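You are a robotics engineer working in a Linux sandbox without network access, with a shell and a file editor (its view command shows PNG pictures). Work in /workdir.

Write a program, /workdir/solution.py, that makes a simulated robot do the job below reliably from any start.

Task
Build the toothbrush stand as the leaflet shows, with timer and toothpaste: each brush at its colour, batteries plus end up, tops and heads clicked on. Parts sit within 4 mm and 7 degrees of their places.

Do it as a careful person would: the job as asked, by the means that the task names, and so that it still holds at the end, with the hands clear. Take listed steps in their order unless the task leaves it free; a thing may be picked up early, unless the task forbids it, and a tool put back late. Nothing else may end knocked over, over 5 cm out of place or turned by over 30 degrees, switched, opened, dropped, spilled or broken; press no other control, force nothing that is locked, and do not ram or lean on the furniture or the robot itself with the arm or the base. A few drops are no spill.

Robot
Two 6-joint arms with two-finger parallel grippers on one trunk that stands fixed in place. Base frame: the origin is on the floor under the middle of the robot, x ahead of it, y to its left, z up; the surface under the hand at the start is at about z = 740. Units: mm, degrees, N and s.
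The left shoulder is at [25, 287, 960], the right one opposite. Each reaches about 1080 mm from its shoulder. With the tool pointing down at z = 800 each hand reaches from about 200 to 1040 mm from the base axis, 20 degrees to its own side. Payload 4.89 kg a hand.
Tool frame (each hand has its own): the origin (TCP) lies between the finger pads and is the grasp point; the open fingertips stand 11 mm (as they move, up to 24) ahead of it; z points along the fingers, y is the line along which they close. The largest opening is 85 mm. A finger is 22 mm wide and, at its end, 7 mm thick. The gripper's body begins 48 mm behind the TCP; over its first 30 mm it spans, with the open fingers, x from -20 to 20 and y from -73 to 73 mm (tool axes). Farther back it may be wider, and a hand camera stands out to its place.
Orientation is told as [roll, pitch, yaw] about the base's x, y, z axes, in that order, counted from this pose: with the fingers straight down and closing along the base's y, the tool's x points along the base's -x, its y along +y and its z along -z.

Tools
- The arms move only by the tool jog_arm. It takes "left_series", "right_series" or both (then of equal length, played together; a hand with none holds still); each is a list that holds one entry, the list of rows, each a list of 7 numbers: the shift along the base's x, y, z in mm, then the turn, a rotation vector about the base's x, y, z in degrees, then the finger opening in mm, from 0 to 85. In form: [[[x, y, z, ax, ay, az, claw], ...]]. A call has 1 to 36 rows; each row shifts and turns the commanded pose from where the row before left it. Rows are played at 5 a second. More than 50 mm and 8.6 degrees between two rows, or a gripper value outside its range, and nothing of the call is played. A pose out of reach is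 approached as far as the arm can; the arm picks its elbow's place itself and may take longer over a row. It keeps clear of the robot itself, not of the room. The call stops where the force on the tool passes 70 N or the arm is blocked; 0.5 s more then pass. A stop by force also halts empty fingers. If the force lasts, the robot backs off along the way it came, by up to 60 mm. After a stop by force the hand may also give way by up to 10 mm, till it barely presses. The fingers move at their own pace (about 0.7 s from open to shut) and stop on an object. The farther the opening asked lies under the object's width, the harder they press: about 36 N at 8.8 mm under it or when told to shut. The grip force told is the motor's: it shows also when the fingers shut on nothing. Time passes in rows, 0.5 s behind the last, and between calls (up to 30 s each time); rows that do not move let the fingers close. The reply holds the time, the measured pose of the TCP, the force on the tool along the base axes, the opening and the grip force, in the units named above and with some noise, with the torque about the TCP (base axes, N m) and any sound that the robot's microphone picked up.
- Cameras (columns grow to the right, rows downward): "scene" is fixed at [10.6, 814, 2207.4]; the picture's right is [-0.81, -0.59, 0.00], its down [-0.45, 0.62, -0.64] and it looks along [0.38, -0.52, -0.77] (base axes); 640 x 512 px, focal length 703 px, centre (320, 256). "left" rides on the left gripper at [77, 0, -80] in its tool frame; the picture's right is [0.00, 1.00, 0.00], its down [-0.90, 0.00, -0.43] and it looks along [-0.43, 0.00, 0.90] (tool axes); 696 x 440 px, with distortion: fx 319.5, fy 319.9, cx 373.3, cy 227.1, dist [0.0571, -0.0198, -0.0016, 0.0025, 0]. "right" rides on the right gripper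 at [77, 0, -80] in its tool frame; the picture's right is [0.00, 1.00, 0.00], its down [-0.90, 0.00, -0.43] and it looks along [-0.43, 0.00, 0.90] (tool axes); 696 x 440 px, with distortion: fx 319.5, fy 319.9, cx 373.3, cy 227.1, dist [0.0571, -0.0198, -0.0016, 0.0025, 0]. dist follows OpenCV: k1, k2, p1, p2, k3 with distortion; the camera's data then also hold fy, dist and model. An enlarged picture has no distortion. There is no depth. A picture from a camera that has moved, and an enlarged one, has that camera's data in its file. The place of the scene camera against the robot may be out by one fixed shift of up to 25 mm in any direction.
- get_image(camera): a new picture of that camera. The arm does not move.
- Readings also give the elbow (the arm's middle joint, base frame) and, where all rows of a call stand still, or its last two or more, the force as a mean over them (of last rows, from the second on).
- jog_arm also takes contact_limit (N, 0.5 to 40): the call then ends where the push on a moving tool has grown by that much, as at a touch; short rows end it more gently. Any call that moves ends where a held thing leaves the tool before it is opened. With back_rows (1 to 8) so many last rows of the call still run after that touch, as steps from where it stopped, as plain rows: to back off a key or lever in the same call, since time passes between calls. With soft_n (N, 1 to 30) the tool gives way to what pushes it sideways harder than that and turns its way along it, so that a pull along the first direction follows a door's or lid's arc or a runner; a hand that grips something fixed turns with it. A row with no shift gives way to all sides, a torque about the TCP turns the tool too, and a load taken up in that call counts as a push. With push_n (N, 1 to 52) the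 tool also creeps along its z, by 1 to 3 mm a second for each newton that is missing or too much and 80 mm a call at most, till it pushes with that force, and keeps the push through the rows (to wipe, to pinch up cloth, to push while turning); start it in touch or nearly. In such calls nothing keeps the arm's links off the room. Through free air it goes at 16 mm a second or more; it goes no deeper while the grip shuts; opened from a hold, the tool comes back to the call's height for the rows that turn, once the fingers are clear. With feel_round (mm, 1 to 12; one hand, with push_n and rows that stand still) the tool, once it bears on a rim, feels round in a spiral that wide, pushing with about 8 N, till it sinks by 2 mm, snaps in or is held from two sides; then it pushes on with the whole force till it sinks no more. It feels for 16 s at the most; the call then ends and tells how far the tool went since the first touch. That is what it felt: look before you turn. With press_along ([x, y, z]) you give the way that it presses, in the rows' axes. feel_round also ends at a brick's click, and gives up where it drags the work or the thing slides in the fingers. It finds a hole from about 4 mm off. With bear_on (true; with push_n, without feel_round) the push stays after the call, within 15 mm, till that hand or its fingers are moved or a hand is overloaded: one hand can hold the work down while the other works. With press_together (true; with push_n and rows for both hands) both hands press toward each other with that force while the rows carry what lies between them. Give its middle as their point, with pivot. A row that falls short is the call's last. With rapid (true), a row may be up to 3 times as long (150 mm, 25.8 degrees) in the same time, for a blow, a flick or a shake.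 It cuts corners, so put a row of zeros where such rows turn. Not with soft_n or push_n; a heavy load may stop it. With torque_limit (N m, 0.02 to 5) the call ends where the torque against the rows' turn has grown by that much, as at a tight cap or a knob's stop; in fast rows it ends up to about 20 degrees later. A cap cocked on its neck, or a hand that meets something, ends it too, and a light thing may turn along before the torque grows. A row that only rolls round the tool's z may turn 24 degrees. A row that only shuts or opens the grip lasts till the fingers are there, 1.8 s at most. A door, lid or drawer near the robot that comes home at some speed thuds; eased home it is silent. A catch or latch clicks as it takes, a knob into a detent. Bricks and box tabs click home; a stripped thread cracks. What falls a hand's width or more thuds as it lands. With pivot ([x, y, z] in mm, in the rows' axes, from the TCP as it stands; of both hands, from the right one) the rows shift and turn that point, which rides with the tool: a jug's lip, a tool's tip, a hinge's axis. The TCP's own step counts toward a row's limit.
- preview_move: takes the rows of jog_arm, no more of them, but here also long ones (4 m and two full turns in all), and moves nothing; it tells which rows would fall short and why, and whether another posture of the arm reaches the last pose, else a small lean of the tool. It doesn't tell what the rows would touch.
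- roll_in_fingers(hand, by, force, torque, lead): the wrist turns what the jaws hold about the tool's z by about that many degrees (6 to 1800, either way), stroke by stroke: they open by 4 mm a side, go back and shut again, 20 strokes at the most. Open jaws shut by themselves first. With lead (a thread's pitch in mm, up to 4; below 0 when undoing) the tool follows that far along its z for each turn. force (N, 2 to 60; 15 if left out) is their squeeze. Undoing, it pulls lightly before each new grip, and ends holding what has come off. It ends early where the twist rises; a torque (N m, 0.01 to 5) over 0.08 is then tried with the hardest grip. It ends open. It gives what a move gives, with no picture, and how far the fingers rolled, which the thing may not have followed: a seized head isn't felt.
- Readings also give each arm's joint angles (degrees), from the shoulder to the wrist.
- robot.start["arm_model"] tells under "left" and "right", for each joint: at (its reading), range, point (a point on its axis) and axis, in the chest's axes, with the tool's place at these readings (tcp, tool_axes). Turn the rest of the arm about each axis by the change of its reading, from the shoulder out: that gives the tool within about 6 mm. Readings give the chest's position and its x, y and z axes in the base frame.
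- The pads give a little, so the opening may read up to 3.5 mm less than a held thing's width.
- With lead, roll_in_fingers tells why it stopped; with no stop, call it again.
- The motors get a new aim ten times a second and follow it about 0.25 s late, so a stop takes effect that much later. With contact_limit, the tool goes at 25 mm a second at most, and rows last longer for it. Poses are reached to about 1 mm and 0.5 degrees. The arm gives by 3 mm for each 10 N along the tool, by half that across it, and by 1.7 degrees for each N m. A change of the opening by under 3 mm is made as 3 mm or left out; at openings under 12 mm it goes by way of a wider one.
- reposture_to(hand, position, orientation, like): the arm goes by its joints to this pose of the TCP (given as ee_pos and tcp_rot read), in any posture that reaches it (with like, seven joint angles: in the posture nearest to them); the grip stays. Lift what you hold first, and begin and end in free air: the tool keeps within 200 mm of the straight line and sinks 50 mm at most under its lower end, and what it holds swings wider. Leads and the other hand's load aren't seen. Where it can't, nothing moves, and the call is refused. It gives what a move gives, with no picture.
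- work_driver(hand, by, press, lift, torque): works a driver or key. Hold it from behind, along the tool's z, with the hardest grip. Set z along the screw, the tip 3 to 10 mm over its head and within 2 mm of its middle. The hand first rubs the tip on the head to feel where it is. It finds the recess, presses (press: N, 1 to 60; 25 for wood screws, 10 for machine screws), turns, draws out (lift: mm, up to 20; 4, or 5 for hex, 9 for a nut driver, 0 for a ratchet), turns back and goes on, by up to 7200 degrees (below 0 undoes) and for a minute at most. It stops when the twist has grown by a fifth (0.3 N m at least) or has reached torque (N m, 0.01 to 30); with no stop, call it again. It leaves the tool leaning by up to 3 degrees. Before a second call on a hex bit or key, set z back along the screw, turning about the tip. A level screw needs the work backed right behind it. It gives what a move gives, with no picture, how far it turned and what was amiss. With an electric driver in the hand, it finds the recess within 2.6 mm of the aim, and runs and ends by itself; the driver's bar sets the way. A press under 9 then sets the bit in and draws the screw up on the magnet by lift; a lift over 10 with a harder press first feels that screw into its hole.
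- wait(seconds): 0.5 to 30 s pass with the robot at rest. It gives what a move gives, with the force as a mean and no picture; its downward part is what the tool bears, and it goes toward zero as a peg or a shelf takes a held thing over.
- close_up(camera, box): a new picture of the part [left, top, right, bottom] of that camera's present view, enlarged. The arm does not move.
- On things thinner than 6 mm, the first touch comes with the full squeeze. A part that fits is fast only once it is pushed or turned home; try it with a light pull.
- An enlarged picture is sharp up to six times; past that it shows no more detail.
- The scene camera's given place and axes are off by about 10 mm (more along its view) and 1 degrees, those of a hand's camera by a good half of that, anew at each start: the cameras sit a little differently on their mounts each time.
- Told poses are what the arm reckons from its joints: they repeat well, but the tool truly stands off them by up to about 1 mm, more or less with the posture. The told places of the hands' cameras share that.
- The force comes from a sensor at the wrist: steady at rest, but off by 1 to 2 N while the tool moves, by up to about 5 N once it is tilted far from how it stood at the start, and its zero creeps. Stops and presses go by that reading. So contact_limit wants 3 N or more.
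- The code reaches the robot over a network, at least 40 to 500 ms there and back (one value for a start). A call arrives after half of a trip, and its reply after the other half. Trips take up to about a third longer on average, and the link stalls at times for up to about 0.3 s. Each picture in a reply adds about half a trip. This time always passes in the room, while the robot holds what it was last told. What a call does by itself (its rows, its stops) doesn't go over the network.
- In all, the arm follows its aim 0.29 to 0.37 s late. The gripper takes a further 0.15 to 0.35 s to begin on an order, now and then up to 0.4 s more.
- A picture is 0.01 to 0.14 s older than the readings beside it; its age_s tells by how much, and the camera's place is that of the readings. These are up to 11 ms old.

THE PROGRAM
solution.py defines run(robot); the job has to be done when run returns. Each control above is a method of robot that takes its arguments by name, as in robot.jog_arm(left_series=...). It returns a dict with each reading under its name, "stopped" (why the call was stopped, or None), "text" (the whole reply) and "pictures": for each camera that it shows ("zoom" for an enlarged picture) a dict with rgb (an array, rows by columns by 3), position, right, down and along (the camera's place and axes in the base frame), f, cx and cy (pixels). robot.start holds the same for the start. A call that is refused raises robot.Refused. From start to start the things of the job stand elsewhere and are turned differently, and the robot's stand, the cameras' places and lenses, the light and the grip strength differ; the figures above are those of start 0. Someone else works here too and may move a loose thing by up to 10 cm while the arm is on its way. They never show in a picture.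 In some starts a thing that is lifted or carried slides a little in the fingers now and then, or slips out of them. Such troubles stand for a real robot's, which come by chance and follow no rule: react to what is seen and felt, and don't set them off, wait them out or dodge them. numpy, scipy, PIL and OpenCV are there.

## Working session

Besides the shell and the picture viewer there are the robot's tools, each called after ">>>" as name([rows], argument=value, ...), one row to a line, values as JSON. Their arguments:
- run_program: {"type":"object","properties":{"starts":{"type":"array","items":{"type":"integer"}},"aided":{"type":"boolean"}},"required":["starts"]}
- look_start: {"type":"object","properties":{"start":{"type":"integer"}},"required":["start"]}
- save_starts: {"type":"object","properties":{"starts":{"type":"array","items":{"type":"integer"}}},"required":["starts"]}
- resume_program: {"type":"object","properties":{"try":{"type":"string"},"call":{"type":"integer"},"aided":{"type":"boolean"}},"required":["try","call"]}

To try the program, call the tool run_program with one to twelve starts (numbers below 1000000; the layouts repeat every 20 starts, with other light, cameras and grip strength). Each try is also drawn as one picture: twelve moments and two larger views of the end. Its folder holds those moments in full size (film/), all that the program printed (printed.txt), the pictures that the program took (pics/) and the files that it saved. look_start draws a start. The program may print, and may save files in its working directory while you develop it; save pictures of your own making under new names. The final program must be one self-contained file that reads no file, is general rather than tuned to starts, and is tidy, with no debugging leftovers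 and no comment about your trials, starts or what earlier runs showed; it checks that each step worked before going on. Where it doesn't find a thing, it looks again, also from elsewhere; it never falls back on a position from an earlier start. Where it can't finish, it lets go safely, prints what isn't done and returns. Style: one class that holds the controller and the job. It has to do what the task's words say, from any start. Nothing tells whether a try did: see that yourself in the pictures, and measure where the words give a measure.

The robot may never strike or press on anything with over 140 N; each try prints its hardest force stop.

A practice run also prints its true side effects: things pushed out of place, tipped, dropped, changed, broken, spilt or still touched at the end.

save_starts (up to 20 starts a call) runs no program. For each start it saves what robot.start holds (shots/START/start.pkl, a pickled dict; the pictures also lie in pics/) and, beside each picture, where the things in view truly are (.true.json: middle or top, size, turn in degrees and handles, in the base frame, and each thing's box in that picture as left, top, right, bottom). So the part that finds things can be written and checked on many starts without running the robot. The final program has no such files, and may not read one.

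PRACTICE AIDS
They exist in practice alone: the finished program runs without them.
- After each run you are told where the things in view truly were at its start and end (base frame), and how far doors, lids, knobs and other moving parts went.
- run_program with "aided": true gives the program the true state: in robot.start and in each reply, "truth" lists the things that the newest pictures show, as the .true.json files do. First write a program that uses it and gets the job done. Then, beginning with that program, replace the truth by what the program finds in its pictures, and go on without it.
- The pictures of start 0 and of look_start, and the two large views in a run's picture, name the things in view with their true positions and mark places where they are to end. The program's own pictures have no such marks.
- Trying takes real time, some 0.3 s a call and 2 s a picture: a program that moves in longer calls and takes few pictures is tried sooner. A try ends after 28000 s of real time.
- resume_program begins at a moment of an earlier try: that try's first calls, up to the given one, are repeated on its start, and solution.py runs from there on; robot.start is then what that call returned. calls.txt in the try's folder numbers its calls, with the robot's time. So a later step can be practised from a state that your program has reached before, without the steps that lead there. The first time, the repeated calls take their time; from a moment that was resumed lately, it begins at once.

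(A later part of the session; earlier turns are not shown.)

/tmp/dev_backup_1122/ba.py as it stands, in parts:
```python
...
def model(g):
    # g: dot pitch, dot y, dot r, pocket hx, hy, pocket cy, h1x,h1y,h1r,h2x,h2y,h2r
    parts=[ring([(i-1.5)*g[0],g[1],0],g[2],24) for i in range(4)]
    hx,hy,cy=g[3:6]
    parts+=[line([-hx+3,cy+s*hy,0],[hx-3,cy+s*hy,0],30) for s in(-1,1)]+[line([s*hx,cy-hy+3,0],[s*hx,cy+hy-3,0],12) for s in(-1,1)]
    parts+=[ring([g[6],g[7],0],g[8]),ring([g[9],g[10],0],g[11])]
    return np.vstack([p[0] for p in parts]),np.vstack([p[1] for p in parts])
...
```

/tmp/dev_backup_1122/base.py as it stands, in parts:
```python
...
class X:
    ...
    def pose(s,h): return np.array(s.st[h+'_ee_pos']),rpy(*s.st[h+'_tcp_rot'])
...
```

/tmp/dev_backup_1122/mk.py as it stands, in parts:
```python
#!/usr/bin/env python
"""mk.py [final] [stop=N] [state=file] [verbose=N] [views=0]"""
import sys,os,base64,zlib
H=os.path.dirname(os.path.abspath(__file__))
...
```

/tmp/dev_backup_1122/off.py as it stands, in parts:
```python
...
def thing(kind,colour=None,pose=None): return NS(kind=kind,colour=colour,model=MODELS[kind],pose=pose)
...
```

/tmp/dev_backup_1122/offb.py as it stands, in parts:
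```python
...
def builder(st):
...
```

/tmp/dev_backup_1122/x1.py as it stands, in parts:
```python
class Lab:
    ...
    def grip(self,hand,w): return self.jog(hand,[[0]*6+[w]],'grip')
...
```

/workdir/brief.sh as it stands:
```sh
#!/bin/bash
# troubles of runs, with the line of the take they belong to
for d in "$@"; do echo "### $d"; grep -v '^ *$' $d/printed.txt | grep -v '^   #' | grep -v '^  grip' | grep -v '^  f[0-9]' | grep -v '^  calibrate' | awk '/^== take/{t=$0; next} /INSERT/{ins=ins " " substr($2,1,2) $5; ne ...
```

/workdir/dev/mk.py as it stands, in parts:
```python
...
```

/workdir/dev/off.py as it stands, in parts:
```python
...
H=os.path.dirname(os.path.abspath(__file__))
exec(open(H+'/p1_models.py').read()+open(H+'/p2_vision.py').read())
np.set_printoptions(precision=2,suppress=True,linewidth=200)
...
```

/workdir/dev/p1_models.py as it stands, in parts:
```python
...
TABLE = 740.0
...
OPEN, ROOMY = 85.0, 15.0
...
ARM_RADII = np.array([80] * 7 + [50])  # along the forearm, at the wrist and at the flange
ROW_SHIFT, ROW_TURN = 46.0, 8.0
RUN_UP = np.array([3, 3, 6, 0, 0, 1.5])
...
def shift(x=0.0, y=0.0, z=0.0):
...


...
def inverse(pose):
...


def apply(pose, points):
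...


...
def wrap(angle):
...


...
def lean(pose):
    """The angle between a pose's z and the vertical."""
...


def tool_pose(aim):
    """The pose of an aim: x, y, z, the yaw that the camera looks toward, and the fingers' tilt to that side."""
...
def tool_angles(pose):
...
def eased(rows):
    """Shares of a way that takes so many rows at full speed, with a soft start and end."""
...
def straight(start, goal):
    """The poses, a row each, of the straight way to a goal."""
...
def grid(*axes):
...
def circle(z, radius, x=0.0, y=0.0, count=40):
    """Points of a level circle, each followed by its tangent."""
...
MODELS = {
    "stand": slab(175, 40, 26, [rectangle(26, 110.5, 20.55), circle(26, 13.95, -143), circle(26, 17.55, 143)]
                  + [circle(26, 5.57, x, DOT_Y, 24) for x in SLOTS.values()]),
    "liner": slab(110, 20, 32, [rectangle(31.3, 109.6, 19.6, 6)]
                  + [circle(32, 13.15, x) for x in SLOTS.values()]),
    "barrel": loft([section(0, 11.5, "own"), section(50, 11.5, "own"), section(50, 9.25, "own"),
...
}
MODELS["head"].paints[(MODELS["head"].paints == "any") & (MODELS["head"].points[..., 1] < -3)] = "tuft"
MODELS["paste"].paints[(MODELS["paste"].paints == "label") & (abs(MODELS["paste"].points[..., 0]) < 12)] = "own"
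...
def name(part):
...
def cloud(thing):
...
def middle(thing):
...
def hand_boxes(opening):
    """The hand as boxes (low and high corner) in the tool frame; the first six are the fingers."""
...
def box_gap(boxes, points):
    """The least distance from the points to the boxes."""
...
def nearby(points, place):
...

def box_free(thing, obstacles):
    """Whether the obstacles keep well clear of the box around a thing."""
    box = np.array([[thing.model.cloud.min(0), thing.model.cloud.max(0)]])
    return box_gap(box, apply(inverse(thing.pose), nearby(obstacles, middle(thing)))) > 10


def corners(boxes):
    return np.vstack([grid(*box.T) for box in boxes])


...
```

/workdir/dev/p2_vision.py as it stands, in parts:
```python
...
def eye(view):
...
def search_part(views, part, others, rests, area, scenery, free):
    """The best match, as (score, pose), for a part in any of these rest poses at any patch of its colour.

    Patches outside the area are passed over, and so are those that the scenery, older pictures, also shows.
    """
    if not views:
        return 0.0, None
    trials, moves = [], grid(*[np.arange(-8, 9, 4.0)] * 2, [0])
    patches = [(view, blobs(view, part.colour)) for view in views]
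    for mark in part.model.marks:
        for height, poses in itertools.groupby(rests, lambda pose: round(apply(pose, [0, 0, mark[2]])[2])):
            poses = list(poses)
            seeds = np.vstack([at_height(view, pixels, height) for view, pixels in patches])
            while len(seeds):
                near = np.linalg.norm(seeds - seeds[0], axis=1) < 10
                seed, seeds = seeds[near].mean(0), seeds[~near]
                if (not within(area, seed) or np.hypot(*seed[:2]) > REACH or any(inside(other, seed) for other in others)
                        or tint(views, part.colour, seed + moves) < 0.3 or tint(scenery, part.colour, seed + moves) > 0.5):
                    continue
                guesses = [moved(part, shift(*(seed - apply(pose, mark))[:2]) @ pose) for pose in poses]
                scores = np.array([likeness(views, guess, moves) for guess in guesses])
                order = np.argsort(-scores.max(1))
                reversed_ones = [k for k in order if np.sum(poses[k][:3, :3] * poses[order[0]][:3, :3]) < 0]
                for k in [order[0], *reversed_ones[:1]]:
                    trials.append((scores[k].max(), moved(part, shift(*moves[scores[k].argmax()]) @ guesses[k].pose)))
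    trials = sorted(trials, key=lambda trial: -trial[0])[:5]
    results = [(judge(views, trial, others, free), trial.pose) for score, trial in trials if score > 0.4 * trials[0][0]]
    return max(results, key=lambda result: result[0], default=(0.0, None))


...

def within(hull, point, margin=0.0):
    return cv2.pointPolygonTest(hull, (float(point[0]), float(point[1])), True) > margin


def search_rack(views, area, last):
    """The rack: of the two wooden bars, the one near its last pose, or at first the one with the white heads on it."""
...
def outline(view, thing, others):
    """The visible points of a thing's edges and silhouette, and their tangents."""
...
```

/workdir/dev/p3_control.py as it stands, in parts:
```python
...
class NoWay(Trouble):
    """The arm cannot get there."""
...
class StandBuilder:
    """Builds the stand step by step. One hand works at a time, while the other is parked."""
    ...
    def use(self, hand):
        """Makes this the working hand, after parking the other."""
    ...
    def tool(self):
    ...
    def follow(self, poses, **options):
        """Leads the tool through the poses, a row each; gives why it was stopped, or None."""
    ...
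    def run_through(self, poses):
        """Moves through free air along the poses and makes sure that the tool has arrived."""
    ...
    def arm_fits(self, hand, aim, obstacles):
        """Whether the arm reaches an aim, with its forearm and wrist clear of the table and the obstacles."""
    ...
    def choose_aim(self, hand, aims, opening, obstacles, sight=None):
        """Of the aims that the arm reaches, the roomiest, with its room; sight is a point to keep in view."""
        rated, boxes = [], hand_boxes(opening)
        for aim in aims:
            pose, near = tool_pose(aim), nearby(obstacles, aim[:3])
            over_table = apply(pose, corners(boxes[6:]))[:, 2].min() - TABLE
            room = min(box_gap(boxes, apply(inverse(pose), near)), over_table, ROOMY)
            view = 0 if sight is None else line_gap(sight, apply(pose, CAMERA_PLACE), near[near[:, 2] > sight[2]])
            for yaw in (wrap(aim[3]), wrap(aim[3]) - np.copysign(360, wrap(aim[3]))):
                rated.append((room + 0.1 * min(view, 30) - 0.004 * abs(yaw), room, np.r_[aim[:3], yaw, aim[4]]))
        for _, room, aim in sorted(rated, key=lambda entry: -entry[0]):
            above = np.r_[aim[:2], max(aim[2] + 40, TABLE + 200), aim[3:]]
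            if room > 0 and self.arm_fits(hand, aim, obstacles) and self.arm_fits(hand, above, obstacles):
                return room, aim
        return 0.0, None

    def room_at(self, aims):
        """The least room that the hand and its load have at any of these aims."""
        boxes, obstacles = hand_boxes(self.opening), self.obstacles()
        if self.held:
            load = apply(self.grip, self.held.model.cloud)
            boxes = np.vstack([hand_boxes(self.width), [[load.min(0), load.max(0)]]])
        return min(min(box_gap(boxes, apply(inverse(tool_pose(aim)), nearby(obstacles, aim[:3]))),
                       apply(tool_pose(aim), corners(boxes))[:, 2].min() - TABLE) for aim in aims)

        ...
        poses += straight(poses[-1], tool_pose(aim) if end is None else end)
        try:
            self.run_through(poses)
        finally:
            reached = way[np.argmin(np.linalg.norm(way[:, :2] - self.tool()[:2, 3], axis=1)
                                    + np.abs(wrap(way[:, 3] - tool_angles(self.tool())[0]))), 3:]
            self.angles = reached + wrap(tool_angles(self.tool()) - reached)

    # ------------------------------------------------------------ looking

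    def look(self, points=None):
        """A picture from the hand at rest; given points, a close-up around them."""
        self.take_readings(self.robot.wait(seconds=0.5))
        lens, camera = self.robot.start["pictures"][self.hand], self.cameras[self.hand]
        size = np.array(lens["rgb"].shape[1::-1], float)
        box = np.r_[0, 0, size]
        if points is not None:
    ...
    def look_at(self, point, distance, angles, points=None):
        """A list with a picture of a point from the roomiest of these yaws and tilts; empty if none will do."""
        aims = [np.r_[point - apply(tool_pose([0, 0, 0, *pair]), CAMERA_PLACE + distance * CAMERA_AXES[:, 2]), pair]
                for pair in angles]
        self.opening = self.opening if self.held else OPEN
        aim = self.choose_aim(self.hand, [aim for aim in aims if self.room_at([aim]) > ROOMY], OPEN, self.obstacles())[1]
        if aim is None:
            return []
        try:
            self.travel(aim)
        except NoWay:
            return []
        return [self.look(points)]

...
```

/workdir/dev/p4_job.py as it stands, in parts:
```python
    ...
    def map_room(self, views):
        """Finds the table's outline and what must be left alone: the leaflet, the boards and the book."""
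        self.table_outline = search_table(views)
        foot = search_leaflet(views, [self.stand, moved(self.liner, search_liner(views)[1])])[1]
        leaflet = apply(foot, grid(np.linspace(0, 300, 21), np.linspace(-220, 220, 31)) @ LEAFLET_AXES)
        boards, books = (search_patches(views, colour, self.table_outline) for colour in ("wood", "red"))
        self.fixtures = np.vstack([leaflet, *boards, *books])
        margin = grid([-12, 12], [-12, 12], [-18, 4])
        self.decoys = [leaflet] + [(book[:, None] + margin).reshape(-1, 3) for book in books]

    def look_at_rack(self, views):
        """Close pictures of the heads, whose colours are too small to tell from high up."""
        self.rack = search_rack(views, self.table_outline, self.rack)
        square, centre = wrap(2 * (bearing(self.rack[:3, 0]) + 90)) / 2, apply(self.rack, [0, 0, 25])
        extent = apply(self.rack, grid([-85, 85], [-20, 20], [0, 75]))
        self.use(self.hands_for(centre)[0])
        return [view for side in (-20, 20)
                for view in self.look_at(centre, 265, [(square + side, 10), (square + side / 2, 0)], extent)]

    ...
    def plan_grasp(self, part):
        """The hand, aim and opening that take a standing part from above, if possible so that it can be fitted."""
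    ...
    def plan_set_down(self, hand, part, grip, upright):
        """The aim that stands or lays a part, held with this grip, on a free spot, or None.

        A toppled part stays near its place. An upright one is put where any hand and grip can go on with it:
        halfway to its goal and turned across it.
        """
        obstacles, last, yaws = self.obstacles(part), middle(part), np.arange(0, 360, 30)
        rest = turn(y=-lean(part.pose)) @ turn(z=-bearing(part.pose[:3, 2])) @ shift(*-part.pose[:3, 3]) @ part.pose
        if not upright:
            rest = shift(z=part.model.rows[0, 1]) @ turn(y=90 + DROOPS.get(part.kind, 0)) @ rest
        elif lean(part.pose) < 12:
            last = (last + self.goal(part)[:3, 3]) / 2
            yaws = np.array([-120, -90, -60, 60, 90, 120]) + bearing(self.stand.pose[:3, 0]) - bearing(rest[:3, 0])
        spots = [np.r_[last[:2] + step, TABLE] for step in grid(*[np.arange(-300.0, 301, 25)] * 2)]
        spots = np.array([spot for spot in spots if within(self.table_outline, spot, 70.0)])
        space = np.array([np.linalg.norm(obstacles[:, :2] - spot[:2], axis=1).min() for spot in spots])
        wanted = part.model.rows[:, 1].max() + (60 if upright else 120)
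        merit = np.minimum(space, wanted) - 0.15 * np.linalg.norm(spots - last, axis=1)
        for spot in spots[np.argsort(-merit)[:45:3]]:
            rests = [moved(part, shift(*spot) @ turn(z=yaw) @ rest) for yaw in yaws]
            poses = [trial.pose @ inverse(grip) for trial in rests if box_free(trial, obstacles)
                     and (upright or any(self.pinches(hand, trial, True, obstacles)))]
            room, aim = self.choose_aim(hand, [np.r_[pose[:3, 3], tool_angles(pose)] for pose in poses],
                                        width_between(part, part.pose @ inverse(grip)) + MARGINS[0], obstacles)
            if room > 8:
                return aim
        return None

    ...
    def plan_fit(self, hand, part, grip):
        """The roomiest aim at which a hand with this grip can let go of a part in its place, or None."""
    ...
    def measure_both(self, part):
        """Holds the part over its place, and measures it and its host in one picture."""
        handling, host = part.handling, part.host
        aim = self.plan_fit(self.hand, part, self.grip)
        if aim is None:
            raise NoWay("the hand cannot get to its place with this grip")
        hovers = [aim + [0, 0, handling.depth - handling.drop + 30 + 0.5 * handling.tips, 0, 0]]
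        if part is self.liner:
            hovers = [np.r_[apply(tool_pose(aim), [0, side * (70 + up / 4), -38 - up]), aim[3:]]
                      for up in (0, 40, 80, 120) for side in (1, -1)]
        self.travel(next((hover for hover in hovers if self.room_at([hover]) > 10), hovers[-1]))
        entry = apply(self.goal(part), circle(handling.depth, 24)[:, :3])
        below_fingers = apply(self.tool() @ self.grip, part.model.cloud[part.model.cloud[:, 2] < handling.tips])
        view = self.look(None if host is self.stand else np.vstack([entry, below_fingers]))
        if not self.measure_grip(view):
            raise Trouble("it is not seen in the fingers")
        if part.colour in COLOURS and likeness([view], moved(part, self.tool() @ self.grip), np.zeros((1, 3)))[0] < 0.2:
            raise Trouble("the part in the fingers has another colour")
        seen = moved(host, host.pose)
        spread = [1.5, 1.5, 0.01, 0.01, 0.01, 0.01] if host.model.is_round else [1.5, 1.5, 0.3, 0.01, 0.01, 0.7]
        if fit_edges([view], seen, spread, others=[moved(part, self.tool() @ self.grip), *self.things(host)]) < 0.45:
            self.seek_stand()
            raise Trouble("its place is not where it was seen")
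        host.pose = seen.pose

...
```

View /workdir/runs/032_start125/film.png

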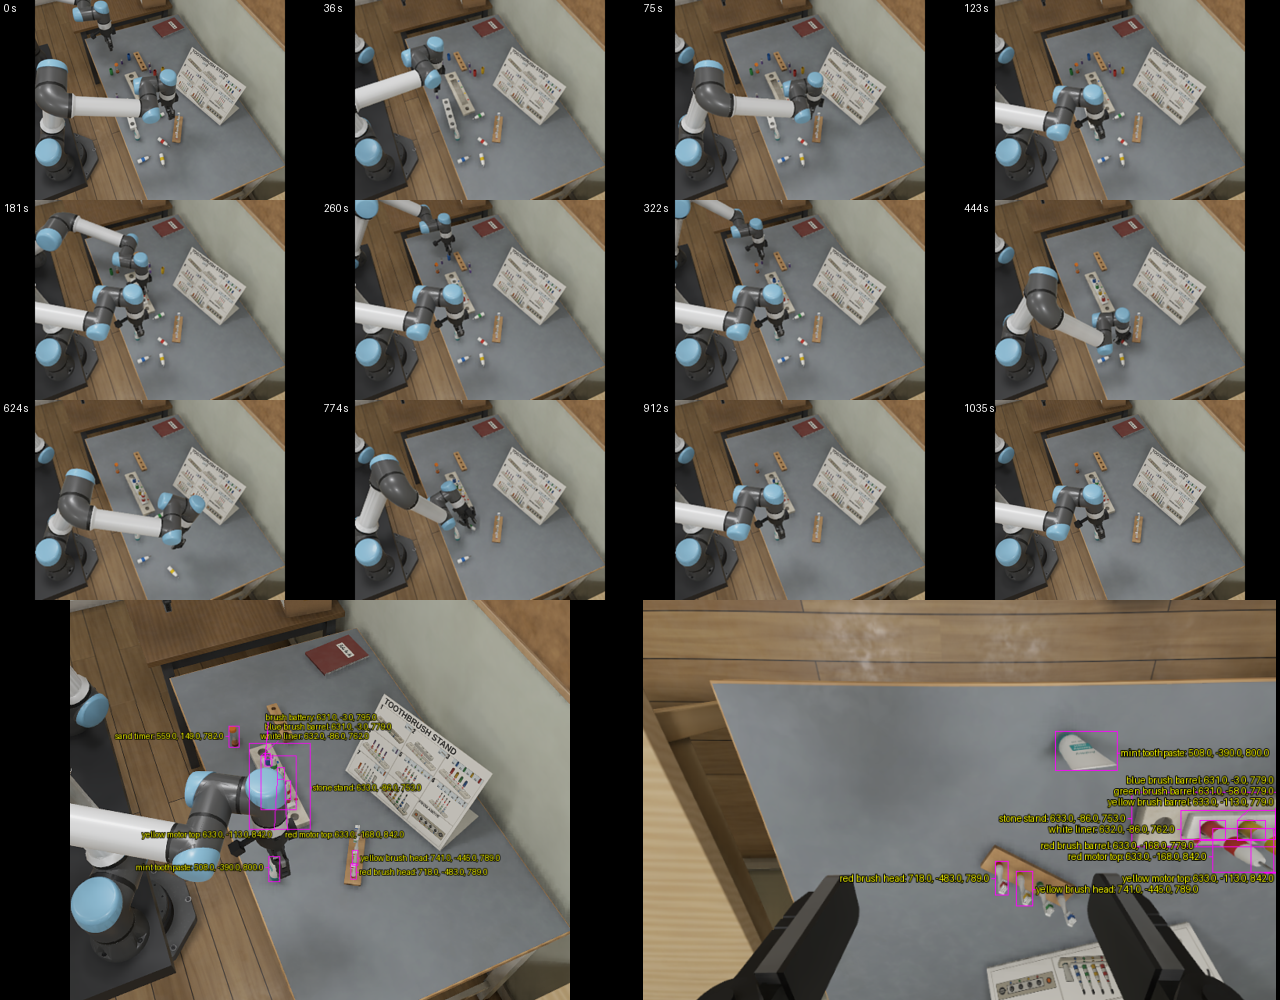

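```bash
cd /workdir/dev; grep -n "room_at\|box_free\|ROOMY" p*.py | cut -c1-160; python - <<'EOF'
def sub(f,a,b,n=1):
    s=open(f).read(); assert s.count(a)==n,(f,a,s.count(a)); open(f,'w').write(s.replace(a,b))
s=open('p3_control.py').read()
i=s.index('    def room_at(self, aims):'); j=s.index('    # ------------------------------------------------------------ looking')
new='''    def clear_heights(self, aims, margin):
        """For each aim, the lowest height at which the hand and its load keep this margin to everything."""
        bodies, obstacles = [(np.eye(4), hand_boxes(self.opening))], self.obstacles()
        if self.held:
            bodies = [(np.eye(4), hand_boxes(self.width)), (self.grip, bounds(self.held))]
        return np.array([aim[2] + max(lift_to_clear(tool_pose(aim) @ offset, boxes, obstacles, margin)
                                      for offset, boxes in bodies) for aim in aims])

    def has_room(self, aim, margin):
        return self.clear_heights([aim], margin)[0] < aim[2]

    def lowered(self, way):
        """A way that climbs only where it has to, and ends no lower than before."""
        heights = self.clear_heights(way, CLEARANCE)
        heights[-1] = max(heights[-1], way[-1, 2])
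        along = np.r_[0, np.cumsum(np.linalg.norm(np.diff(way, axis=0) * [1, 1, 0, 2, 2], axis=1))]
        heights = (heights - 1.5 * np.maximum(np.abs(along - along[:, None]) - 20, 0)).max(1)
        return np.c_[way[:, :2], heights, way[:, 3:]]

    def hazard(self, way):
        """How much harm a fall of the load could do on a way: more from high up, and near the table's edge."""
        drops = np.maximum(way[1:, 2] - TABLE - np.linalg.norm(self.grip[:3, 3]), 0) + 20
        edges = np.clip([depth_within(self.table_outline, aim) for aim in way[1:]], 20, 300)
        return np.sum(np.linalg.norm(np.diff(way[:, :3], axis=0), axis=1) * drops / edges)

    def ways_to(self, aim):
        """Clear ways to an aim, as rows of aims, the best first: low bends for a load, then ever higher lines."""
        start = np.r_[self.command[:3, 3], self.angles]
        count = int((np.abs(aim - start) / [15, 15, np.inf, 8, 8]).max()) + 2
        way, phase = np.linspace(start, aim, count), np.linspace(0, np.pi, count)[:, None]
        if self.held and count > 3:
            aside = np.array([start[1] - aim[1], aim[0] - start[0], 0, 0, 0])
            bends = [way + aside * (bow * np.sin(phase) + skew * np.sin(2 * phase))
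                     for bow, skew in grid(np.linspace(-0.36, 0.36, 7), [-0.15, 0, 0.15])]
            yield from sorted(map(self.lowered, bends), key=self.hazard)
        heights = self.clear_heights(way, CLEARANCE if count > 3 else 4.0)
        for floor in np.arange(heights[heights > way[:, 2]].max(initial=way[:, 2].min()), 1200.0, 15.0):
            yield np.c_[way[:, :2], np.maximum(way[:, 2], floor), way[:, 3:]]

    def travel(self, aim, end=None):
        """Rises as far as need be, crosses over, and sinks to the aim, or to an exact pose near it."""
        obstacles = self.obstacles()
        way = next((way for way in self.ways_to(aim)
                    if all(self.arm_fits(self.hand, step, obstacles) for step in way[:0:-4])), None)
        if way is None:
            raise NoWay(f"the {self.hand} arm has no clear way")
        steps = np.diff(way, axis=0)
        rows = np.r_[0, np.cumsum(np.maximum(np.linalg.norm(steps[:, :3], axis=1) / (CARRY_SHIFT if self.held else ROW_SHIFT),
                                             np.linalg.norm(steps[:, 3:], axis=1) / ROW_TURN) + 1e-6)]
        poses = straight(self.command, tool_pose(way[0]))
        poses += map(tool_pose, interp1d(rows / rows[-1], way, axis=0)(eased(rows[-1])))
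        poses += straight(poses[-1], tool_pose(aim) if end is None else end)
        try:
            self.run_through(poses)
        finally:
            reached = way[np.argmin(np.linalg.norm(way[:, :2] - self.tool()[:2, 3], axis=1)
                                    + np.abs(wrap(way[:, 3] - tool_angles(self.tool())[0]))), 3:]
            self.angles = reached + wrap(tool_angles(self.tool()) - reached)

'''
open('p3_control.py','w').write(s[:i]+new+s[j:])
sub('p3_control.py','[aim for aim in aims if self.room_at([aim]) > ROOMY]','[aim for aim in aims if self.has_room(aim, 12)]')
sub('p4_job.py','if self.room_at([hover]) > 10)','if self.has_room(hover, 8))')
sub('p1_models.py','ROW_SHIFT, ROW_TURN = 46.0, 8.0','ROW_SHIFT, CARRY_SHIFT, ROW_TURN = 46.0, 32.0, 8.0\nCLEARANCE = 20.0')
sub('p1_models.py','''def box_free(thing, obstacles):
    """Whether the obstacles keep well clear of the box around a thing."""
    box = np.array([[thing.model.cloud.min(0), thing.model.cloud.max(0)]])
    return box_gap(box, apply(inverse(thing.pose), nearby(obstacles, middle(thing)))) > 10


def corners(boxes):
    return np.vstack([grid(*box.T) for box in boxes])
''','''def bounds(thing):
    """A list with the box around a thing, in its own frame."""
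    return np.array([[thing.model.cloud.min(0), thing.model.cloud.max(0)]])


def box_free(thing, obstacles):
    """Whether the obstacles keep well clear of the box around a thing."""
    return box_gap(bounds(thing), apply(inverse(thing.pose), nearby(obstacles, middle(thing)))) > 10


def underside(pose, boxes):
    """The height of the lowest corner of boxes that are given in the frame of a pose."""
    return pose[2, 3] + (boxes * pose[2, :3]).min(1).sum(1).min()


def lift_to_clear(pose, boxes, points, margin):
    """How far boxes, given in the frame of a pose, must rise to be over the points and the table by a margin."""
    points = points[np.linalg.norm(points[:, :2] - pose[:2, 3], axis=1) < 150 + 2 * min(lean(pose), 180 - lean(pose))]
    local, up = apply(inverse(pose), points), pose[2, :3] + 1e-9
    first, second = (local - boxes[:, :1] + margin) / up, (local - boxes[:, 1:] - margin) / up
    enter, leave = np.minimum(first, second).max(-1), np.maximum(first, second).min(-1)
    return leave[enter < leave].max(initial=TABLE + 1.4 * margin - underside(pose, boxes))
''')
sub('p3_control.py','over_table = apply(pose, corners(boxes[6:]))[:, 2].min() - TABLE\n            room = min(box_gap(boxes, apply(inverse(pose), near)), over_table, ROOMY)','room = min(box_gap(boxes, apply(inverse(pose), near)), underside(pose, boxes[6:]) - TABLE, ROOMY)')
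sub('p2_vision.py','''def within(hull, point, margin=0.0):
    return cv2.pointPolygonTest(hull, (float(point[0]), float(point[1])), True) > margin
''','''def depth_within(hull, point):
    """How far a point lies inside an outline."""
    return cv2.pointPolygonTest(hull, (float(point[0]), float(point[1])), True)
''')
sub('p2_vision.py','not within(area, seed)','depth_within(area, seed) < 0')
sub('p4_job.py','if within(self.table_outline, spot, 70.0)]','if depth_within(self.table_outline, spot) > 70]')
EOF
cat > /tmp/t9.py <<'EOF'
exec(open('/tmp/h.py').read())
import matplotlib; matplotlib.use('Agg'); import matplotlib.pyplot as plt
d=sys.argv[1]
fs=sorted(glob.glob(d+'/state_*.pkl'),key=lambda f:int(f.split('_')[-1][:-4]))
fig,ax=plt.subplots(3,4,figsize=(18,11)); k=0; seen=set()
for f in fs:
    b=builder(f); i=[p.fitted for p in b.parts].index(False); p=b.parts[i]
    if i in seen or i not in (0,1,4,5,8,9,11,12,13,16,17,18): continue
    seen.add(i)
    if lean(p.pose)>12: p.pose=shift(*middle(p)[:2],TABLE)
    hand,aim,op=b.plan_grasp(p); b.hand=hand; b.command=tool_pose(aim); b.angles=aim[3:]; b.held=p; b.grip=inverse(b.command)@p.pose; b.width=p.handling.width
    there=b.plan_fit(hand,p,b.grip)
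    if there is None: continue
    h=p.handling; hover=there+[0,0,h.depth-h.drop+30+.5*h.tips,0,0]
    t=time.time(); ways=list(b.ways_to(hover)); obs=b.obstacles()
    n,way=next((n,w) for n,w in enumerate(ways) if all(b.arm_fits(hand,s,obs) for s in w[:0:-4])); t=time.time()-t
    old=ways[21] if len(ways)>21 else ways[0]; L=np.linalg.norm(b.grip[:3,3])+TABLE
    print(name(p),n,'%.1fs'%t,'drop mean/max new %.0f %.0f old %.0f %.0f'%((way[:,2]-L).mean(),(way[:,2]-L).max(),(old[:,2]-L).mean(),(old[:,2]-L).max()),'hazard %.0f %.0f'%(b.hazard(way),b.hazard(old)))
    a=ax.flat[k]; k+=1; o=obs[np.argsort(obs[:,2])]; a.scatter(-o[:,1],o[:,0],c=o[:,2]-TABLE,s=2,vmin=0,vmax=200,cmap='jet'); a.scatter(-way[:,1],way[:,0],c=way[:,2]-L,s=30,vmin=0,vmax=200,cmap='jet',edgecolors='k')
    T=b.table_outline.reshape(-1,2); a.plot(-T[:,1],T[:,0],'k'); a.set_aspect('equal'); a.set_title(name(p)); a.set_xlim(-600,750)
plt.tight_layout(); plt.savefig('/tmp/m1.png',dpi=85)
EOF
python /tmp/t9.py /workdir/runs/032_start122
```

```text
p1_models.py:30:OPEN, ROOMY = 85.0, 15.0
p1_models.py:328:def box_free(thing, obstacles):
p3_control.py:165:            room = min(box_gap(boxes, apply(inverse(pose), near)), over_table, ROOMY)
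p3_control.py:175:    def room_at(self, aims):
p3_control.py:191:            if (self.room_at(way) > (25 if count > 2 else 5)
p3_control.py:229:        aim = self.choose_aim(self.hand, [aim for aim in aims if self.room_at([aim]) > ROOMY], OPEN, self.obstacles())[1]
p4_job.py:230:            poses = [trial.pose @ inverse(grip) for trial in rests if box_free(trial, obstacles)
p4_job.py:300:        self.travel(next((hover for hover in hovers if self.room_at([hover]) > 10), hovers[-1]))Traceback (most recent call last):
  File "/tmp/t9.py", line 2, in <module>
    import matplotlib; matplotlib.use('Agg'); import matplotlib.pyplot as plt
    ^^^^^^^^^^^^^^^^^
ModuleNotFoundError: No module named 'matplotlib'
```

```bash
cd /workdir/dev; python - <<'EOF'
s=open('/tmp/t9.py').read()
s=s.replace("import matplotlib; matplotlib.use('Agg'); import matplotlib.pyplot as plt\n","").replace("fig,ax=plt.subplots(3,4,figsize=(18,11)); ","tiles=[]; ")
i=s.index("    a=ax.flat[k]")
s=s[:i]+'''    im=np.full((320,520,3),255,np.uint8); P=lambda q:(int((600-q[1])*.4),int((1080-q[0])*.4)); C=lambda z:tuple(int(c) for c in cv2.applyColorMap(np.uint8([[np.clip(z*1.27,0,255)]]),cv2.COLORMAP_JET)[0,0])
    for q in obs[np.argsort(obs[:,2])]: cv2.circle(im,P(q),1,C(q[2]-TABLE),-1)
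    for q in way: cv2.circle(im,P(q),4,(0,0,0),-1); cv2.circle(im,P(q),3,C(q[2]-L),-1)
    cv2.polylines(im,[np.array([P(q) for q in b.table_outline.reshape(-1,2)])],True,(0,0,0)); cv2.putText(im,name(p),(5,15),0,.5,(0,0,0)); tiles.append(im)
tiles+=[tiles[0]*0]*(12-len(tiles)); cv2.imwrite('/tmp/m1.png',np.vstack([np.hstack(tiles[i:i+3]) for i in range(0,12,3)]))
'''
open('/tmp/t9.py','w').write(s)
EOF
python /tmp/t9.py /workdir/runs/032_start122
```

```text
the liner 0 0.4s drop mean/max new 50 67 old 105 105 hazard 103 179
the red barrel 0 0.6s drop mean/max new 51 83 old 63 83 hazard 80 79
the blue barrel 0 1.0s drop mean/max new 38 83 old 88 88 hazard 101 155
the battery of the red brush 0 0.9s drop mean/max new 53 114 old 94 114 hazard 148 178
the battery of the blue brush 0 1.7s drop mean/max new 39 114 old 102 114 hazard 176 314
the red top 0 1.8s drop mean/max new 44 118 old 102 118 hazard 141 218
the green top 0 1.1s drop mean/max new 54 120 old 120 120 hazard 121 165
the blue top 0 1.2s drop mean/max new 47 124 old 140 140 hazard 140 252
the red head 0 2.4s drop mean/max new 58 197 old 129 197 hazard 308 401
the blue head 0 0.9s drop mean/max new 71 197 old 107 197 hazard 220 229
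the timer 0 1.1s drop mean/max new 61 86 old 116 116 hazard 119 164
the paste 0 0.9s drop mean/max new 59 109 old 65 109 hazard 96 83
```

View /tmp/m1.png

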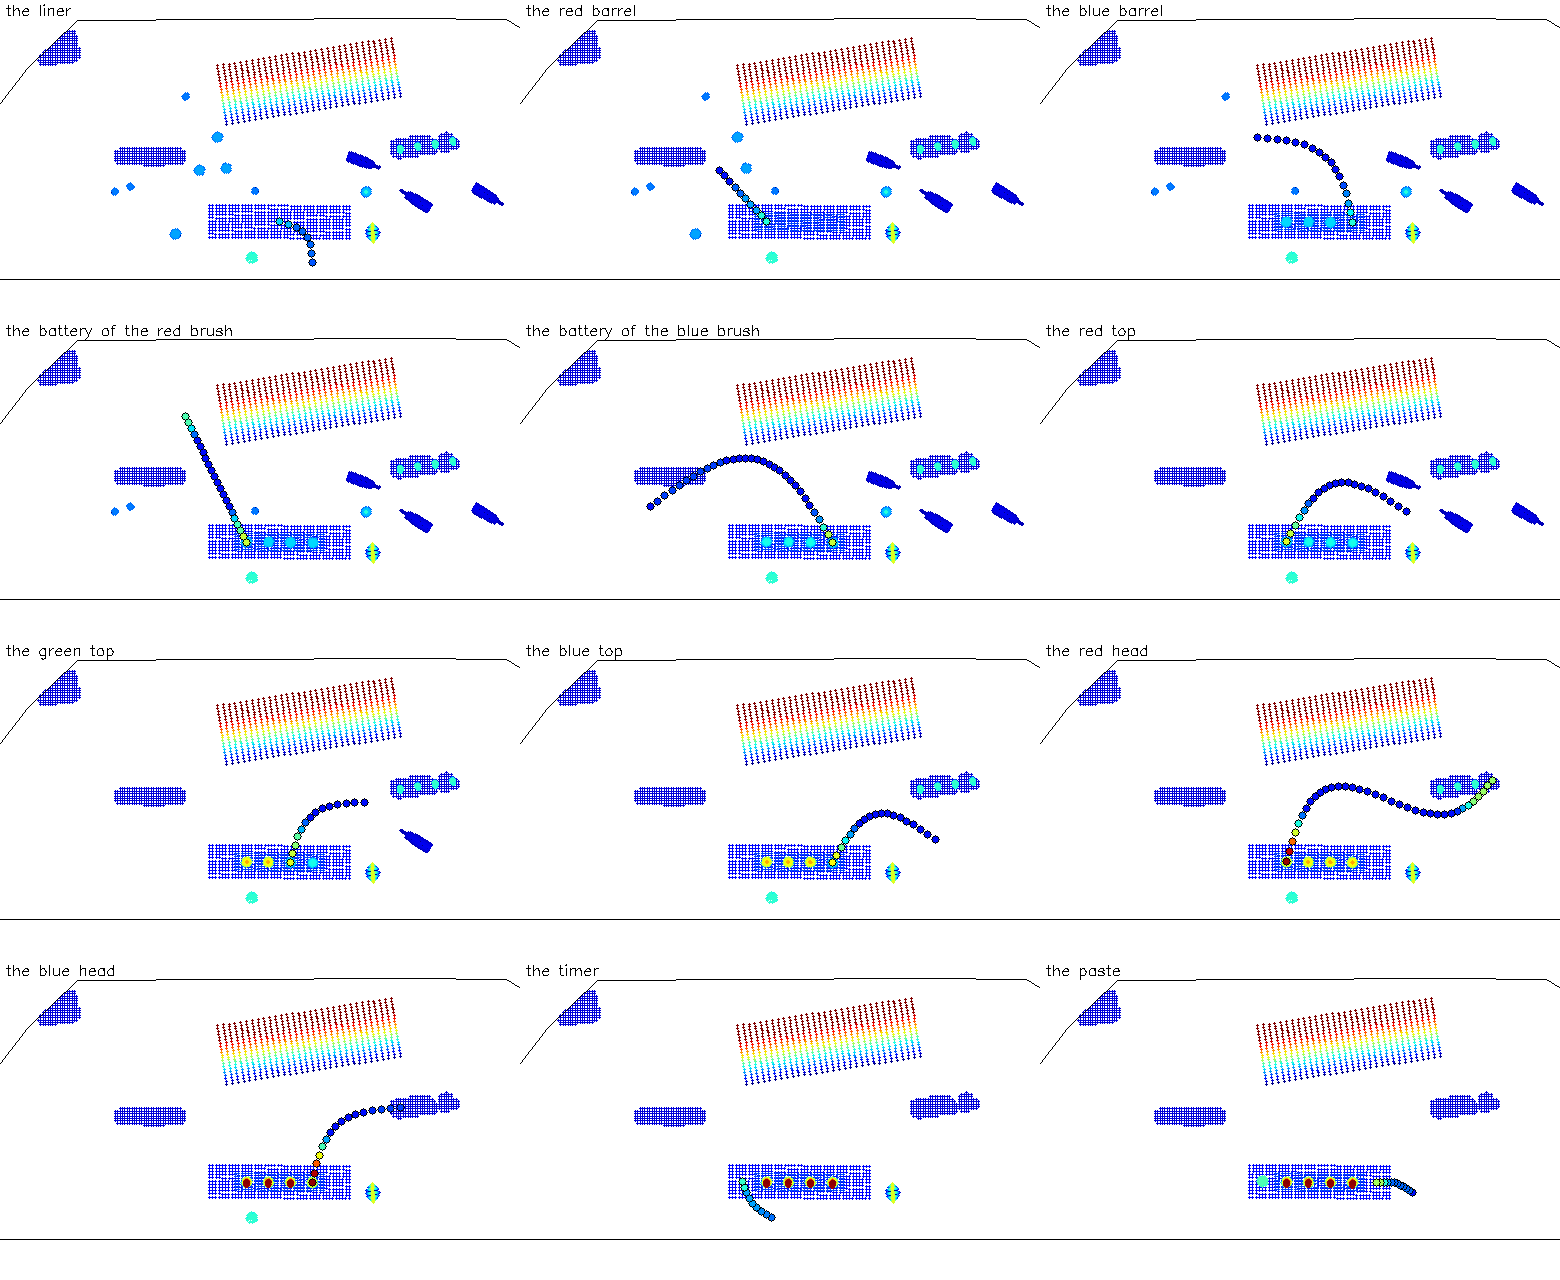

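```bash
cd /workdir/dev; python - <<'EOF'
def sub(f,a,b,n=1):
    s=open(f).read(); assert s.count(a)==n,(f,a,s.count(a)); open(f,'w').write(s.replace(a,b))
sub('p1_models.py','''MODELS["head"].paints[(MODELS''','''RACK = np.vstack([grid(np.linspace(-90, 90, 19), np.linspace(-25, 25, 6), [0]), grid([-66, -22, 22, 66], [0], [10, 20])])
MODELS["head"].paints[(MODELS''')
sub('p4_job.py','''        square, centre = wrap(2''','''        self.fixtures = np.vstack([self.fixtures, apply(self.rack, RACK)])
        square, centre = wrap(2''')
sub('p4_job.py','''        self.fixtures = np.vstack([leaflet, *boards, *books])
''','''        self.rack = search_rack(views, self.table_outline, None)
        self.fixtures = np.vstack([leaflet, *boards, *books, apply(self.rack, RACK)])
''')
sub('p4_job.py','''        self.rack = search_rack(views, self.table_outline, self.rack)
        self.fixtures = np.vstack([self.fixtures, apply(self.rack, RACK)])
''','''        self.rack = search_rack(views, self.table_outline, self.rack)
        self.fixtures = np.vstack([self.fixtures, apply(self.rack, RACK)])
''')
EOF
cat > /tmp/drop.py <<'EOF'
_DROP = {0: 0, 1: 25, 5: 25, 13: 25, 17: 25, 18: 30}
_mb = StandBuilder.measure_both
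def _mb2(s, part):
    i = [p is part for p in s.parts].index(True)
    if i in _DROP:
        tilt = _DROP.pop(i); rng = np.random.default_rng(int(abs(s.tool()[0, 3]) * 10))
        there = s.plan_fit(s.hand, part, s.grip); here = np.r_[s.command[:3, 3], s.angles]
        if there is not None:
            aim = here + (there - here) * rng.uniform(0.2, 0.6); aim[4] = -tilt
            aim[2] = s.clear_heights([aim], 20)[0] + rng.uniform(0, 20)
            try: s.travel(aim)
            except NoWay: pass
            keep = s.opening; h = s.hand
            s.robot.jog_arm(**{h + '_series': [[[0, 0, 0, 0, 0, 0, s.width + 20]] * 3]})
            s.robot.jog_arm(**{h + '_series': [[[0, 0, 30, 0, 0, 0, s.width + 20]] * 3]}); s.command = shift(z=90) @ s.command
            print('DROPPED', name(part), 'from', aim)
            s.follow([s.command])
    return _mb(s, part)
StandBuilder.measure_both = _mb2
EOF
python mk.py only=0,1,5,9,13,17,18 add=/tmp/drop.py && echo ok
```

```text
ok
```

>>> run_program(starts=[129,131,133,136], aided=true)

```text
start 129: the program ran to its end; ended at 1032 s after 433 calls; force stops 0; side effects: ws red head is still touched; picture: runs/033_start129/film.png
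truly, at the start (base frame, mm): stone stand middle [543.0, -5.0, 753.0], turned -90.0 degrees; white liner middle [425.0, -81.0, 756.0], turned -69.0 degrees; red brush barrel middle [687.0, 175.0, 769.0], turned -66.0 degrees; brush battery middle [552.0, 234.0, 765.0], turned 136.0 degrees; yellow brush barrel middle [514.0, 311.0, 769.0], turned -27.0 degrees; brush battery middle [691.0, -8.0, 765.0], turned 59.0 degrees; green brush barrel middle [449.0, 206.0, 769.0], turned -114.0 degrees; brush battery middle [614.0, 75.0, 765.0], turned -4.0 degrees; blue brush barrel middle [533.0, 453.0, 769.0], turned -12.0 degrees; brush battery middle [762.0, 353.0, 765.0], turned 127.0 degrees; sand timer middle [367.0, 236.0, 782.0], turned 177.0 degrees; mint toothpaste middle [394.0, -347.0, 800.0], turned 171.0 degrees; red motor top middle [595.0, -316.0, 751.0], turned -106.0 degrees; red brush head middle [660.0, -418.0, 789.0], turned -89.0 degrees; yellow motor top middle [464.0, -493.0, 751.0], turned -40.0 degrees; yellow brush head middle [659.0, -374.0, 789.0], turned -89.0 degrees
truly, at the end (base frame, mm): stone stand middle [543.0, -5.0, 753.0], turned -90.0 degrees; white liner middle [543.0, -5.0, 762.0], turned -90.0 degrees; red brush barrel middle [543.0, 78.0, 779.0], turned 165.0 degrees; brush battery middle [552.0, 234.0, 765.0], turned 136.0 degrees; yellow brush barrel middle [514.0, 311.0, 769.0], turned -27.0 degrees; brush battery middle [543.0, 78.0, 795.0], turned -135.0 degrees; green brush barrel middle [449.0, 206.0, 769.0], turned -114.0 degrees; brush battery middle [614.0, 75.0, 765.0], turned -4.0 degrees; blue brush barrel middle [533.0, 453.0, 769.0], turned -12.0 degrees; brush battery middle [762.0, 353.0, 765.0], turned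 127.0 degrees; sand timer middle [367.0, 236.0, 782.0], turned 177.0 degrees; mint toothpaste middle [394.0, -347.0, 800.0], turned 171.0 degrees; red motor top middle [543.0, 78.0, 842.0], turned -89.0 degrees; red brush head middle [469.0, 522.0, 1059.0], turned 0.0 degrees; yellow motor top middle [464.0, -493.0, 751.0], turned -40.0 degrees; yellow brush head middle [660.0, -374.0, 789.0], turned -90.0 degrees

start 131: the program ran to its end; ended at 298 s after 167 calls; force stops 0; side effects: none; picture: runs/033_start131/film.png
truly, at the start (base frame, mm): stone stand middle [632.0, -98.0, 753.0], turned -92.0 degrees; white liner middle [748.0, 45.0, 756.0], turned 92.0 degrees; red brush barrel middle [886.0, 401.0, 769.0], turned 97.0 degrees; brush battery middle [604.0, 167.0, 765.0], turned -134.0 degrees; yellow brush barrel middle [525.0, 17.0, 769.0], turned 95.0 degrees; brush battery middle [825.0, 51.0, 765.0], turned 161.0 degrees; green brush barrel middle [518.0, 263.0, 769.0], turned 25.0 degrees; brush battery middle [642.0, 311.0, 765.0], turned 155.0 degrees; blue brush barrel middle [513.0, 448.0, 769.0], turned -107.0 degrees; brush battery middle [831.0, 0.0, 765.0], turned -81.0 degrees; sand timer middle [518.0, 178.0, 782.0], turned -141.0 degrees; mint toothpaste middle [536.0, -243.0, 800.0], turned -121.0 degrees; red motor top middle [504.0, -379.0, 751.0], turned -167.0 degrees; red brush head middle [754.0, -473.0, 789.0], turned -95.0 degrees; yellow motor top middle [660.0, -495.0, 751.0], turned -108.0 degrees; yellow brush head middle [758.0, -430.0, 789.0], turned -95.0 degrees
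truly, at the end (base frame, mm): stone stand middle [632.0, -98.0, 753.0], turned -92.0 degrees; white liner middle [705.0, -20.0, 756.0], turned 89.0 degrees; red brush barrel middle [886.0, 401.0, 769.0], turned 97.0 degrees; brush battery middle [604.0, 167.0, 765.0], turned -134.0 degrees; yellow brush barrel middle [525.0, 17.0, 769.0], turned 95.0 degrees; brush battery middle [825.0, 51.0, 765.0], turned 161.0 degrees; green brush barrel middle [518.0, 263.0, 769.0], turned 25.0 degrees; brush battery middle [642.0, 311.0, 765.0], turned 155.0 degrees; blue brush barrel middle [513.0, 448.0, 769.0], turned -107.0 degrees; brush battery middle [831.0, 0.0, 765.0], turned -81.0 degrees; sand timer middle [518.0, 178.0, 782.0], turned -141.0 degrees; mint toothpaste middle [536.0, -243.0, 800.0], turned -121.0 degrees; red motor top middle [504.0, -379.0, 751.0], turned -167.0 degrees; red brush head middle [754.0, -473.0, 789.0], turned -95.0 degrees; yellow motor top middle [660.0, -495.0, 751.0], turned -108.0 degrees; yellow brush head middle [758.0, -430.0, 789.0], turned -95.0 degrees

start 133: the program ran to its end; ended at 1280 s after 547 calls; force stops 0; side effects: none; picture: runs/033_start133/film.png
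truly, at the start (base frame, mm): stone stand middle [467.0, -24.0, 753.0], turned -88.0 degrees; white liner middle [366.0, -35.0, 756.0], turned -96.0 degrees; red brush barrel middle [369.0, 113.0, 769.0], turned -38.0 degrees; brush battery middle [525.0, 198.0, 765.0], turned -40.0 degrees; yellow brush barrel middle [310.0, 164.0, 769.0], turned 10.0 degrees; brush battery middle [362.0, 153.0, 765.0], turned -85.0 degrees; green brush barrel middle [417.0, 331.0, 769.0], turned 140.0 degrees; brush battery middle [428.0, 243.0, 765.0], turned 21.0 degrees; blue brush barrel middle [590.0, 16.0, 769.0], turned 68.0 degrees; brush battery middle [466.0, 413.0, 765.0], turned 3.0 degrees; sand timer middle [306.0, 22.0, 782.0], turned 95.0 degrees; mint toothpaste middle [412.0, -249.0, 800.0], turned 31.0 degrees; red motor top middle [522.0, -389.0, 751.0], turned 177.0 degrees; red brush head middle [626.0, -454.0, 789.0], turned -87.0 degrees; yellow motor top middle [462.0, -546.0, 751.0], turned 67.0 degrees; yellow brush head middle [624.0, -410.0, 789.0], turned -87.0 degrees
truly, at the end (base frame, mm): stone stand middle [467.0, -24.0, 753.0], turned -88.0 degrees; white liner middle [467.0, -25.0, 762.0], turned -88.0 degrees; red brush barrel middle [464.0, 58.0, 779.0], turned 141.0 degrees; brush battery middle [464.0, 58.0, 795.0], turned -9.0 degrees; yellow brush barrel middle [310.0, 164.0, 769.0], turned 10.0 degrees; brush battery middle [362.0, 153.0, 765.0], turned -85.0 degrees; green brush barrel middle [417.0, 331.0, 769.0], turned 140.0 degrees; brush battery middle [428.0, 243.0, 765.0], turned 21.0 degrees; blue brush barrel middle [590.0, 16.0, 769.0], turned 68.0 degrees; brush battery middle [466.0, 413.0, 765.0], turned 3.0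 degrees; sand timer middle [463.0, 119.0, 788.0], turned -154.0 degrees; mint toothpaste middle [471.0, -168.0, 806.0], turned -89.0 degrees; red motor top middle [464.0, 58.0, 842.0], turned -148.0 degrees; red brush head middle [462.0, 58.0, 902.0], turned -88.0 degrees; yellow motor top middle [462.0, -546.0, 751.0], turned 67.0 degrees; yellow brush head middle [624.0, -410.0, 789.0], turned -87.0 degrees

start 136: the program ran to its end; ended at 769 s after 372 calls; force stops 0; side effects: none; picture: runs/033_start136/film.png
truly, at the start (base frame, mm): stone stand middle [687.0, -28.0, 753.0], turned -71.0 degrees; white liner middle [511.0, -120.0, 756.0], turned 82.0 degrees; red brush barrel middle [560.0, 91.0, 769.0], turned 69.0 degrees; brush battery middle [620.0, 453.0, 765.0], turned 141.0 degrees; yellow brush barrel middle [847.0, 146.0, 769.0], turned 157.0 degrees; brush battery middle [629.0, 331.0, 765.0], turned -57.0 degrees; green brush barrel middle [823.0, 346.0, 769.0], turned -79.0 degrees; brush battery middle [846.0, 17.0, 765.0], turned 123.0 degrees; blue brush barrel middle [592.0, 258.0, 769.0], turned -153.0 degrees; brush battery middle [888.0, 54.0, 765.0], turned 88.0 degrees; sand timer middle [496.0, 78.0, 782.0], turned -161.0 degrees; mint toothpaste middle [478.0, -283.0, 800.0], turned 173.0 degrees; red motor top middle [611.0, -346.0, 751.0], turned -58.0 degrees; red brush head middle [709.0, -459.0, 789.0], turned -123.0 degrees; yellow motor top middle [616.0, -495.0, 751.0], turned 3.0 degrees; yellow brush head middle [733.0, -422.0, 789.0], turned -123.0 degrees
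truly, at the end (base frame, mm): stone stand middle [687.0, -28.0, 753.0], turned -71.0 degrees; white liner middle [687.0, -27.0, 762.0], turned 109.0 degrees; red brush barrel middle [562.0, 3.0, 769.0], turned -111.0 degrees; brush battery middle [620.0, 453.0, 765.0], turned 141.0 degrees; yellow brush barrel middle [847.0, 146.0, 769.0], turned 157.0 degrees; brush battery middle [629.0, 331.0, 765.0], turned -57.0 degrees; green brush barrel middle [823.0, 346.0, 769.0], turned -79.0 degrees; brush battery middle [846.0, 17.0, 765.0], turned 123.0 degrees; blue brush barrel middle [592.0, 258.0, 769.0], turned -153.0 degrees; brush battery middle [888.0, 54.0, 765.0], turned 88.0 degrees; sand timer middle [495.0, 79.0, 782.0], turned -161.0 degrees; mint toothpaste middle [478.0, -283.0, 800.0], turned 173.0 degrees; red motor top middle [611.0, -346.0, 751.0], turned -58.0 degrees; red brush head middle [709.0, -459.0, 789.0], turned -123.0 degrees; yellow motor top middle [616.0, -495.0, 751.0], turned 3.0 degrees; yellow brush head middle [733.0, -422.0, 789.0], turned -123.0 degrees
```

```bash
cd /workdir; W=150 ./brief.sh runs/033_* | grep -v "^== take"
```

```text
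### runs/033_start129
DROPPED the liner from [458.63 -59.59 835.54 105.15   0.  ]
the liner: it slipped out of the fingers
DROPPED the red barrel from [640.49 143.05 835.38   0.13 -25.  ]
the red barrel: it slipped out of the fingers
  found barr red 594,132L
the red barrel: it is not where it was seen
  found barr red 597,131L
DROPPED the battery of the red brush from [615.55  35.53 845.83   0.1  -25.  ]
the battery of the red brush: it slipped out of the fingers
  found batt pur NONE
  found batt pur 739,-303L
DROPPED the red head from [ 627.52 -271.42  866.75    0.57  -25.  ]
the red head: it slipped out of the fingers
  found head red 666,-276L
the red head: the left arm has no clear way
the red head: there is no room to set it down
the red head: there is no room to set it down
the red head: there is no room to set it down
the red head: there is no room to set it down
the red head: there is no room to set it down
the red head: there is no room to set it down
the red head: there is no room to set it down
the red head: there is no room to set it down
Stopped: the red head could not be fitted
Not done: the yellow barrel, the green barrel, the blue barrel, the battery of the yellow brush, the battery of the green brush, the battery of the bl
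wall 1207 
INS li0.1 ba-0.4 ba0.2 to-5.3
### runs/033_start131
DROPPED the liner from [696.26 -18.2  838.97  90.13   0.  ]
the liner: it slipped out of the fingers
the liner: there is no room to take it
the liner: there is no room to take it
the liner: there is no room to take it
the liner: there is no room to take it
the liner: there is no room to take it
the liner: there is no room to take it
the liner: there is no room to take it
the liner: there is no room to take it
the liner: there is no room to take it
Stopped: the liner could not be fitted
Not done: the liner, the red barrel, the yellow barrel, the green barrel, the blue barrel, the battery of the red brush, the battery of the yellow bru
wall 332 
INS
### runs/033_start133
DROPPED the liner from [402.   -31.14 831.88 -93.24   0.  ]
the liner: it slipped out of the fingers
DROPPED the red barrel from [414.09  87.07 864.39  40.85 -25.  ]
the red barrel: it slipped out of the fingers
  found barr red 318,109L
DROPPED the battery of the red brush from [510.86 166.15 864.82   0.42 -25.  ]
the battery of the red brush: it slipped out of the fingers
  found batt pur 434,161L
DROPPED the red head from [ 551.44 -214.22  861.34    2.1   -25.  ]
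the red head: it slipped out of the fingers
  found head red 576,-213L
DROPPED the timer from [389.59  73.87 921.56 -32.21 -25.  ]
the timer: it slipped out of the fingers
  found time ora 321,123L
DROPPED the paste from [ 428.62 -225.99  908.4    47.22  -30.  ]
the paste: it slipped out of the fingers
  found past tea 360,-186L
stopped early
wall 1417 
INS li0.1 ba-0.2 ba0.0 to-7.2 he-0.1 ti-0.1 pa0.1
### runs/033_start136
DROPPED the liner from [565.57 -91.74 826.5  -89.61   0.  ]
the liner: it slipped out of the fingers
DROPPED the red barrel from [615.45  68.3  868.5  -11.13 -25.  ]
the red barrel: it slipped out of the fingers
  found barr red 526,70L
the red barrel: it is not seen in its place
  found barr red 659,50
the red barrel: it is not where it was seen
  found barr red 658,50
the red barrel: it is not where it was seen
  found barr red 659,50
the red barrel: it did not go in
the red barrel: it did not go in
  found barr red 559,0
the red barrel: it is not seen in its place
  found barr red 659,51
the red barrel: it is not where it was seen
  found barr red 659,51
the red barrel: it did not go in
the red barrel: it did not go in
Stopped: the red barrel could not be fitted
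Not done: the red barrel, the yellow barrel, the green barrel, the blue barrel, the battery of the red brush, the battery of the yellow brush, the bat
wall 840 
INS li0.0 ba-0.0 ba2.1
```

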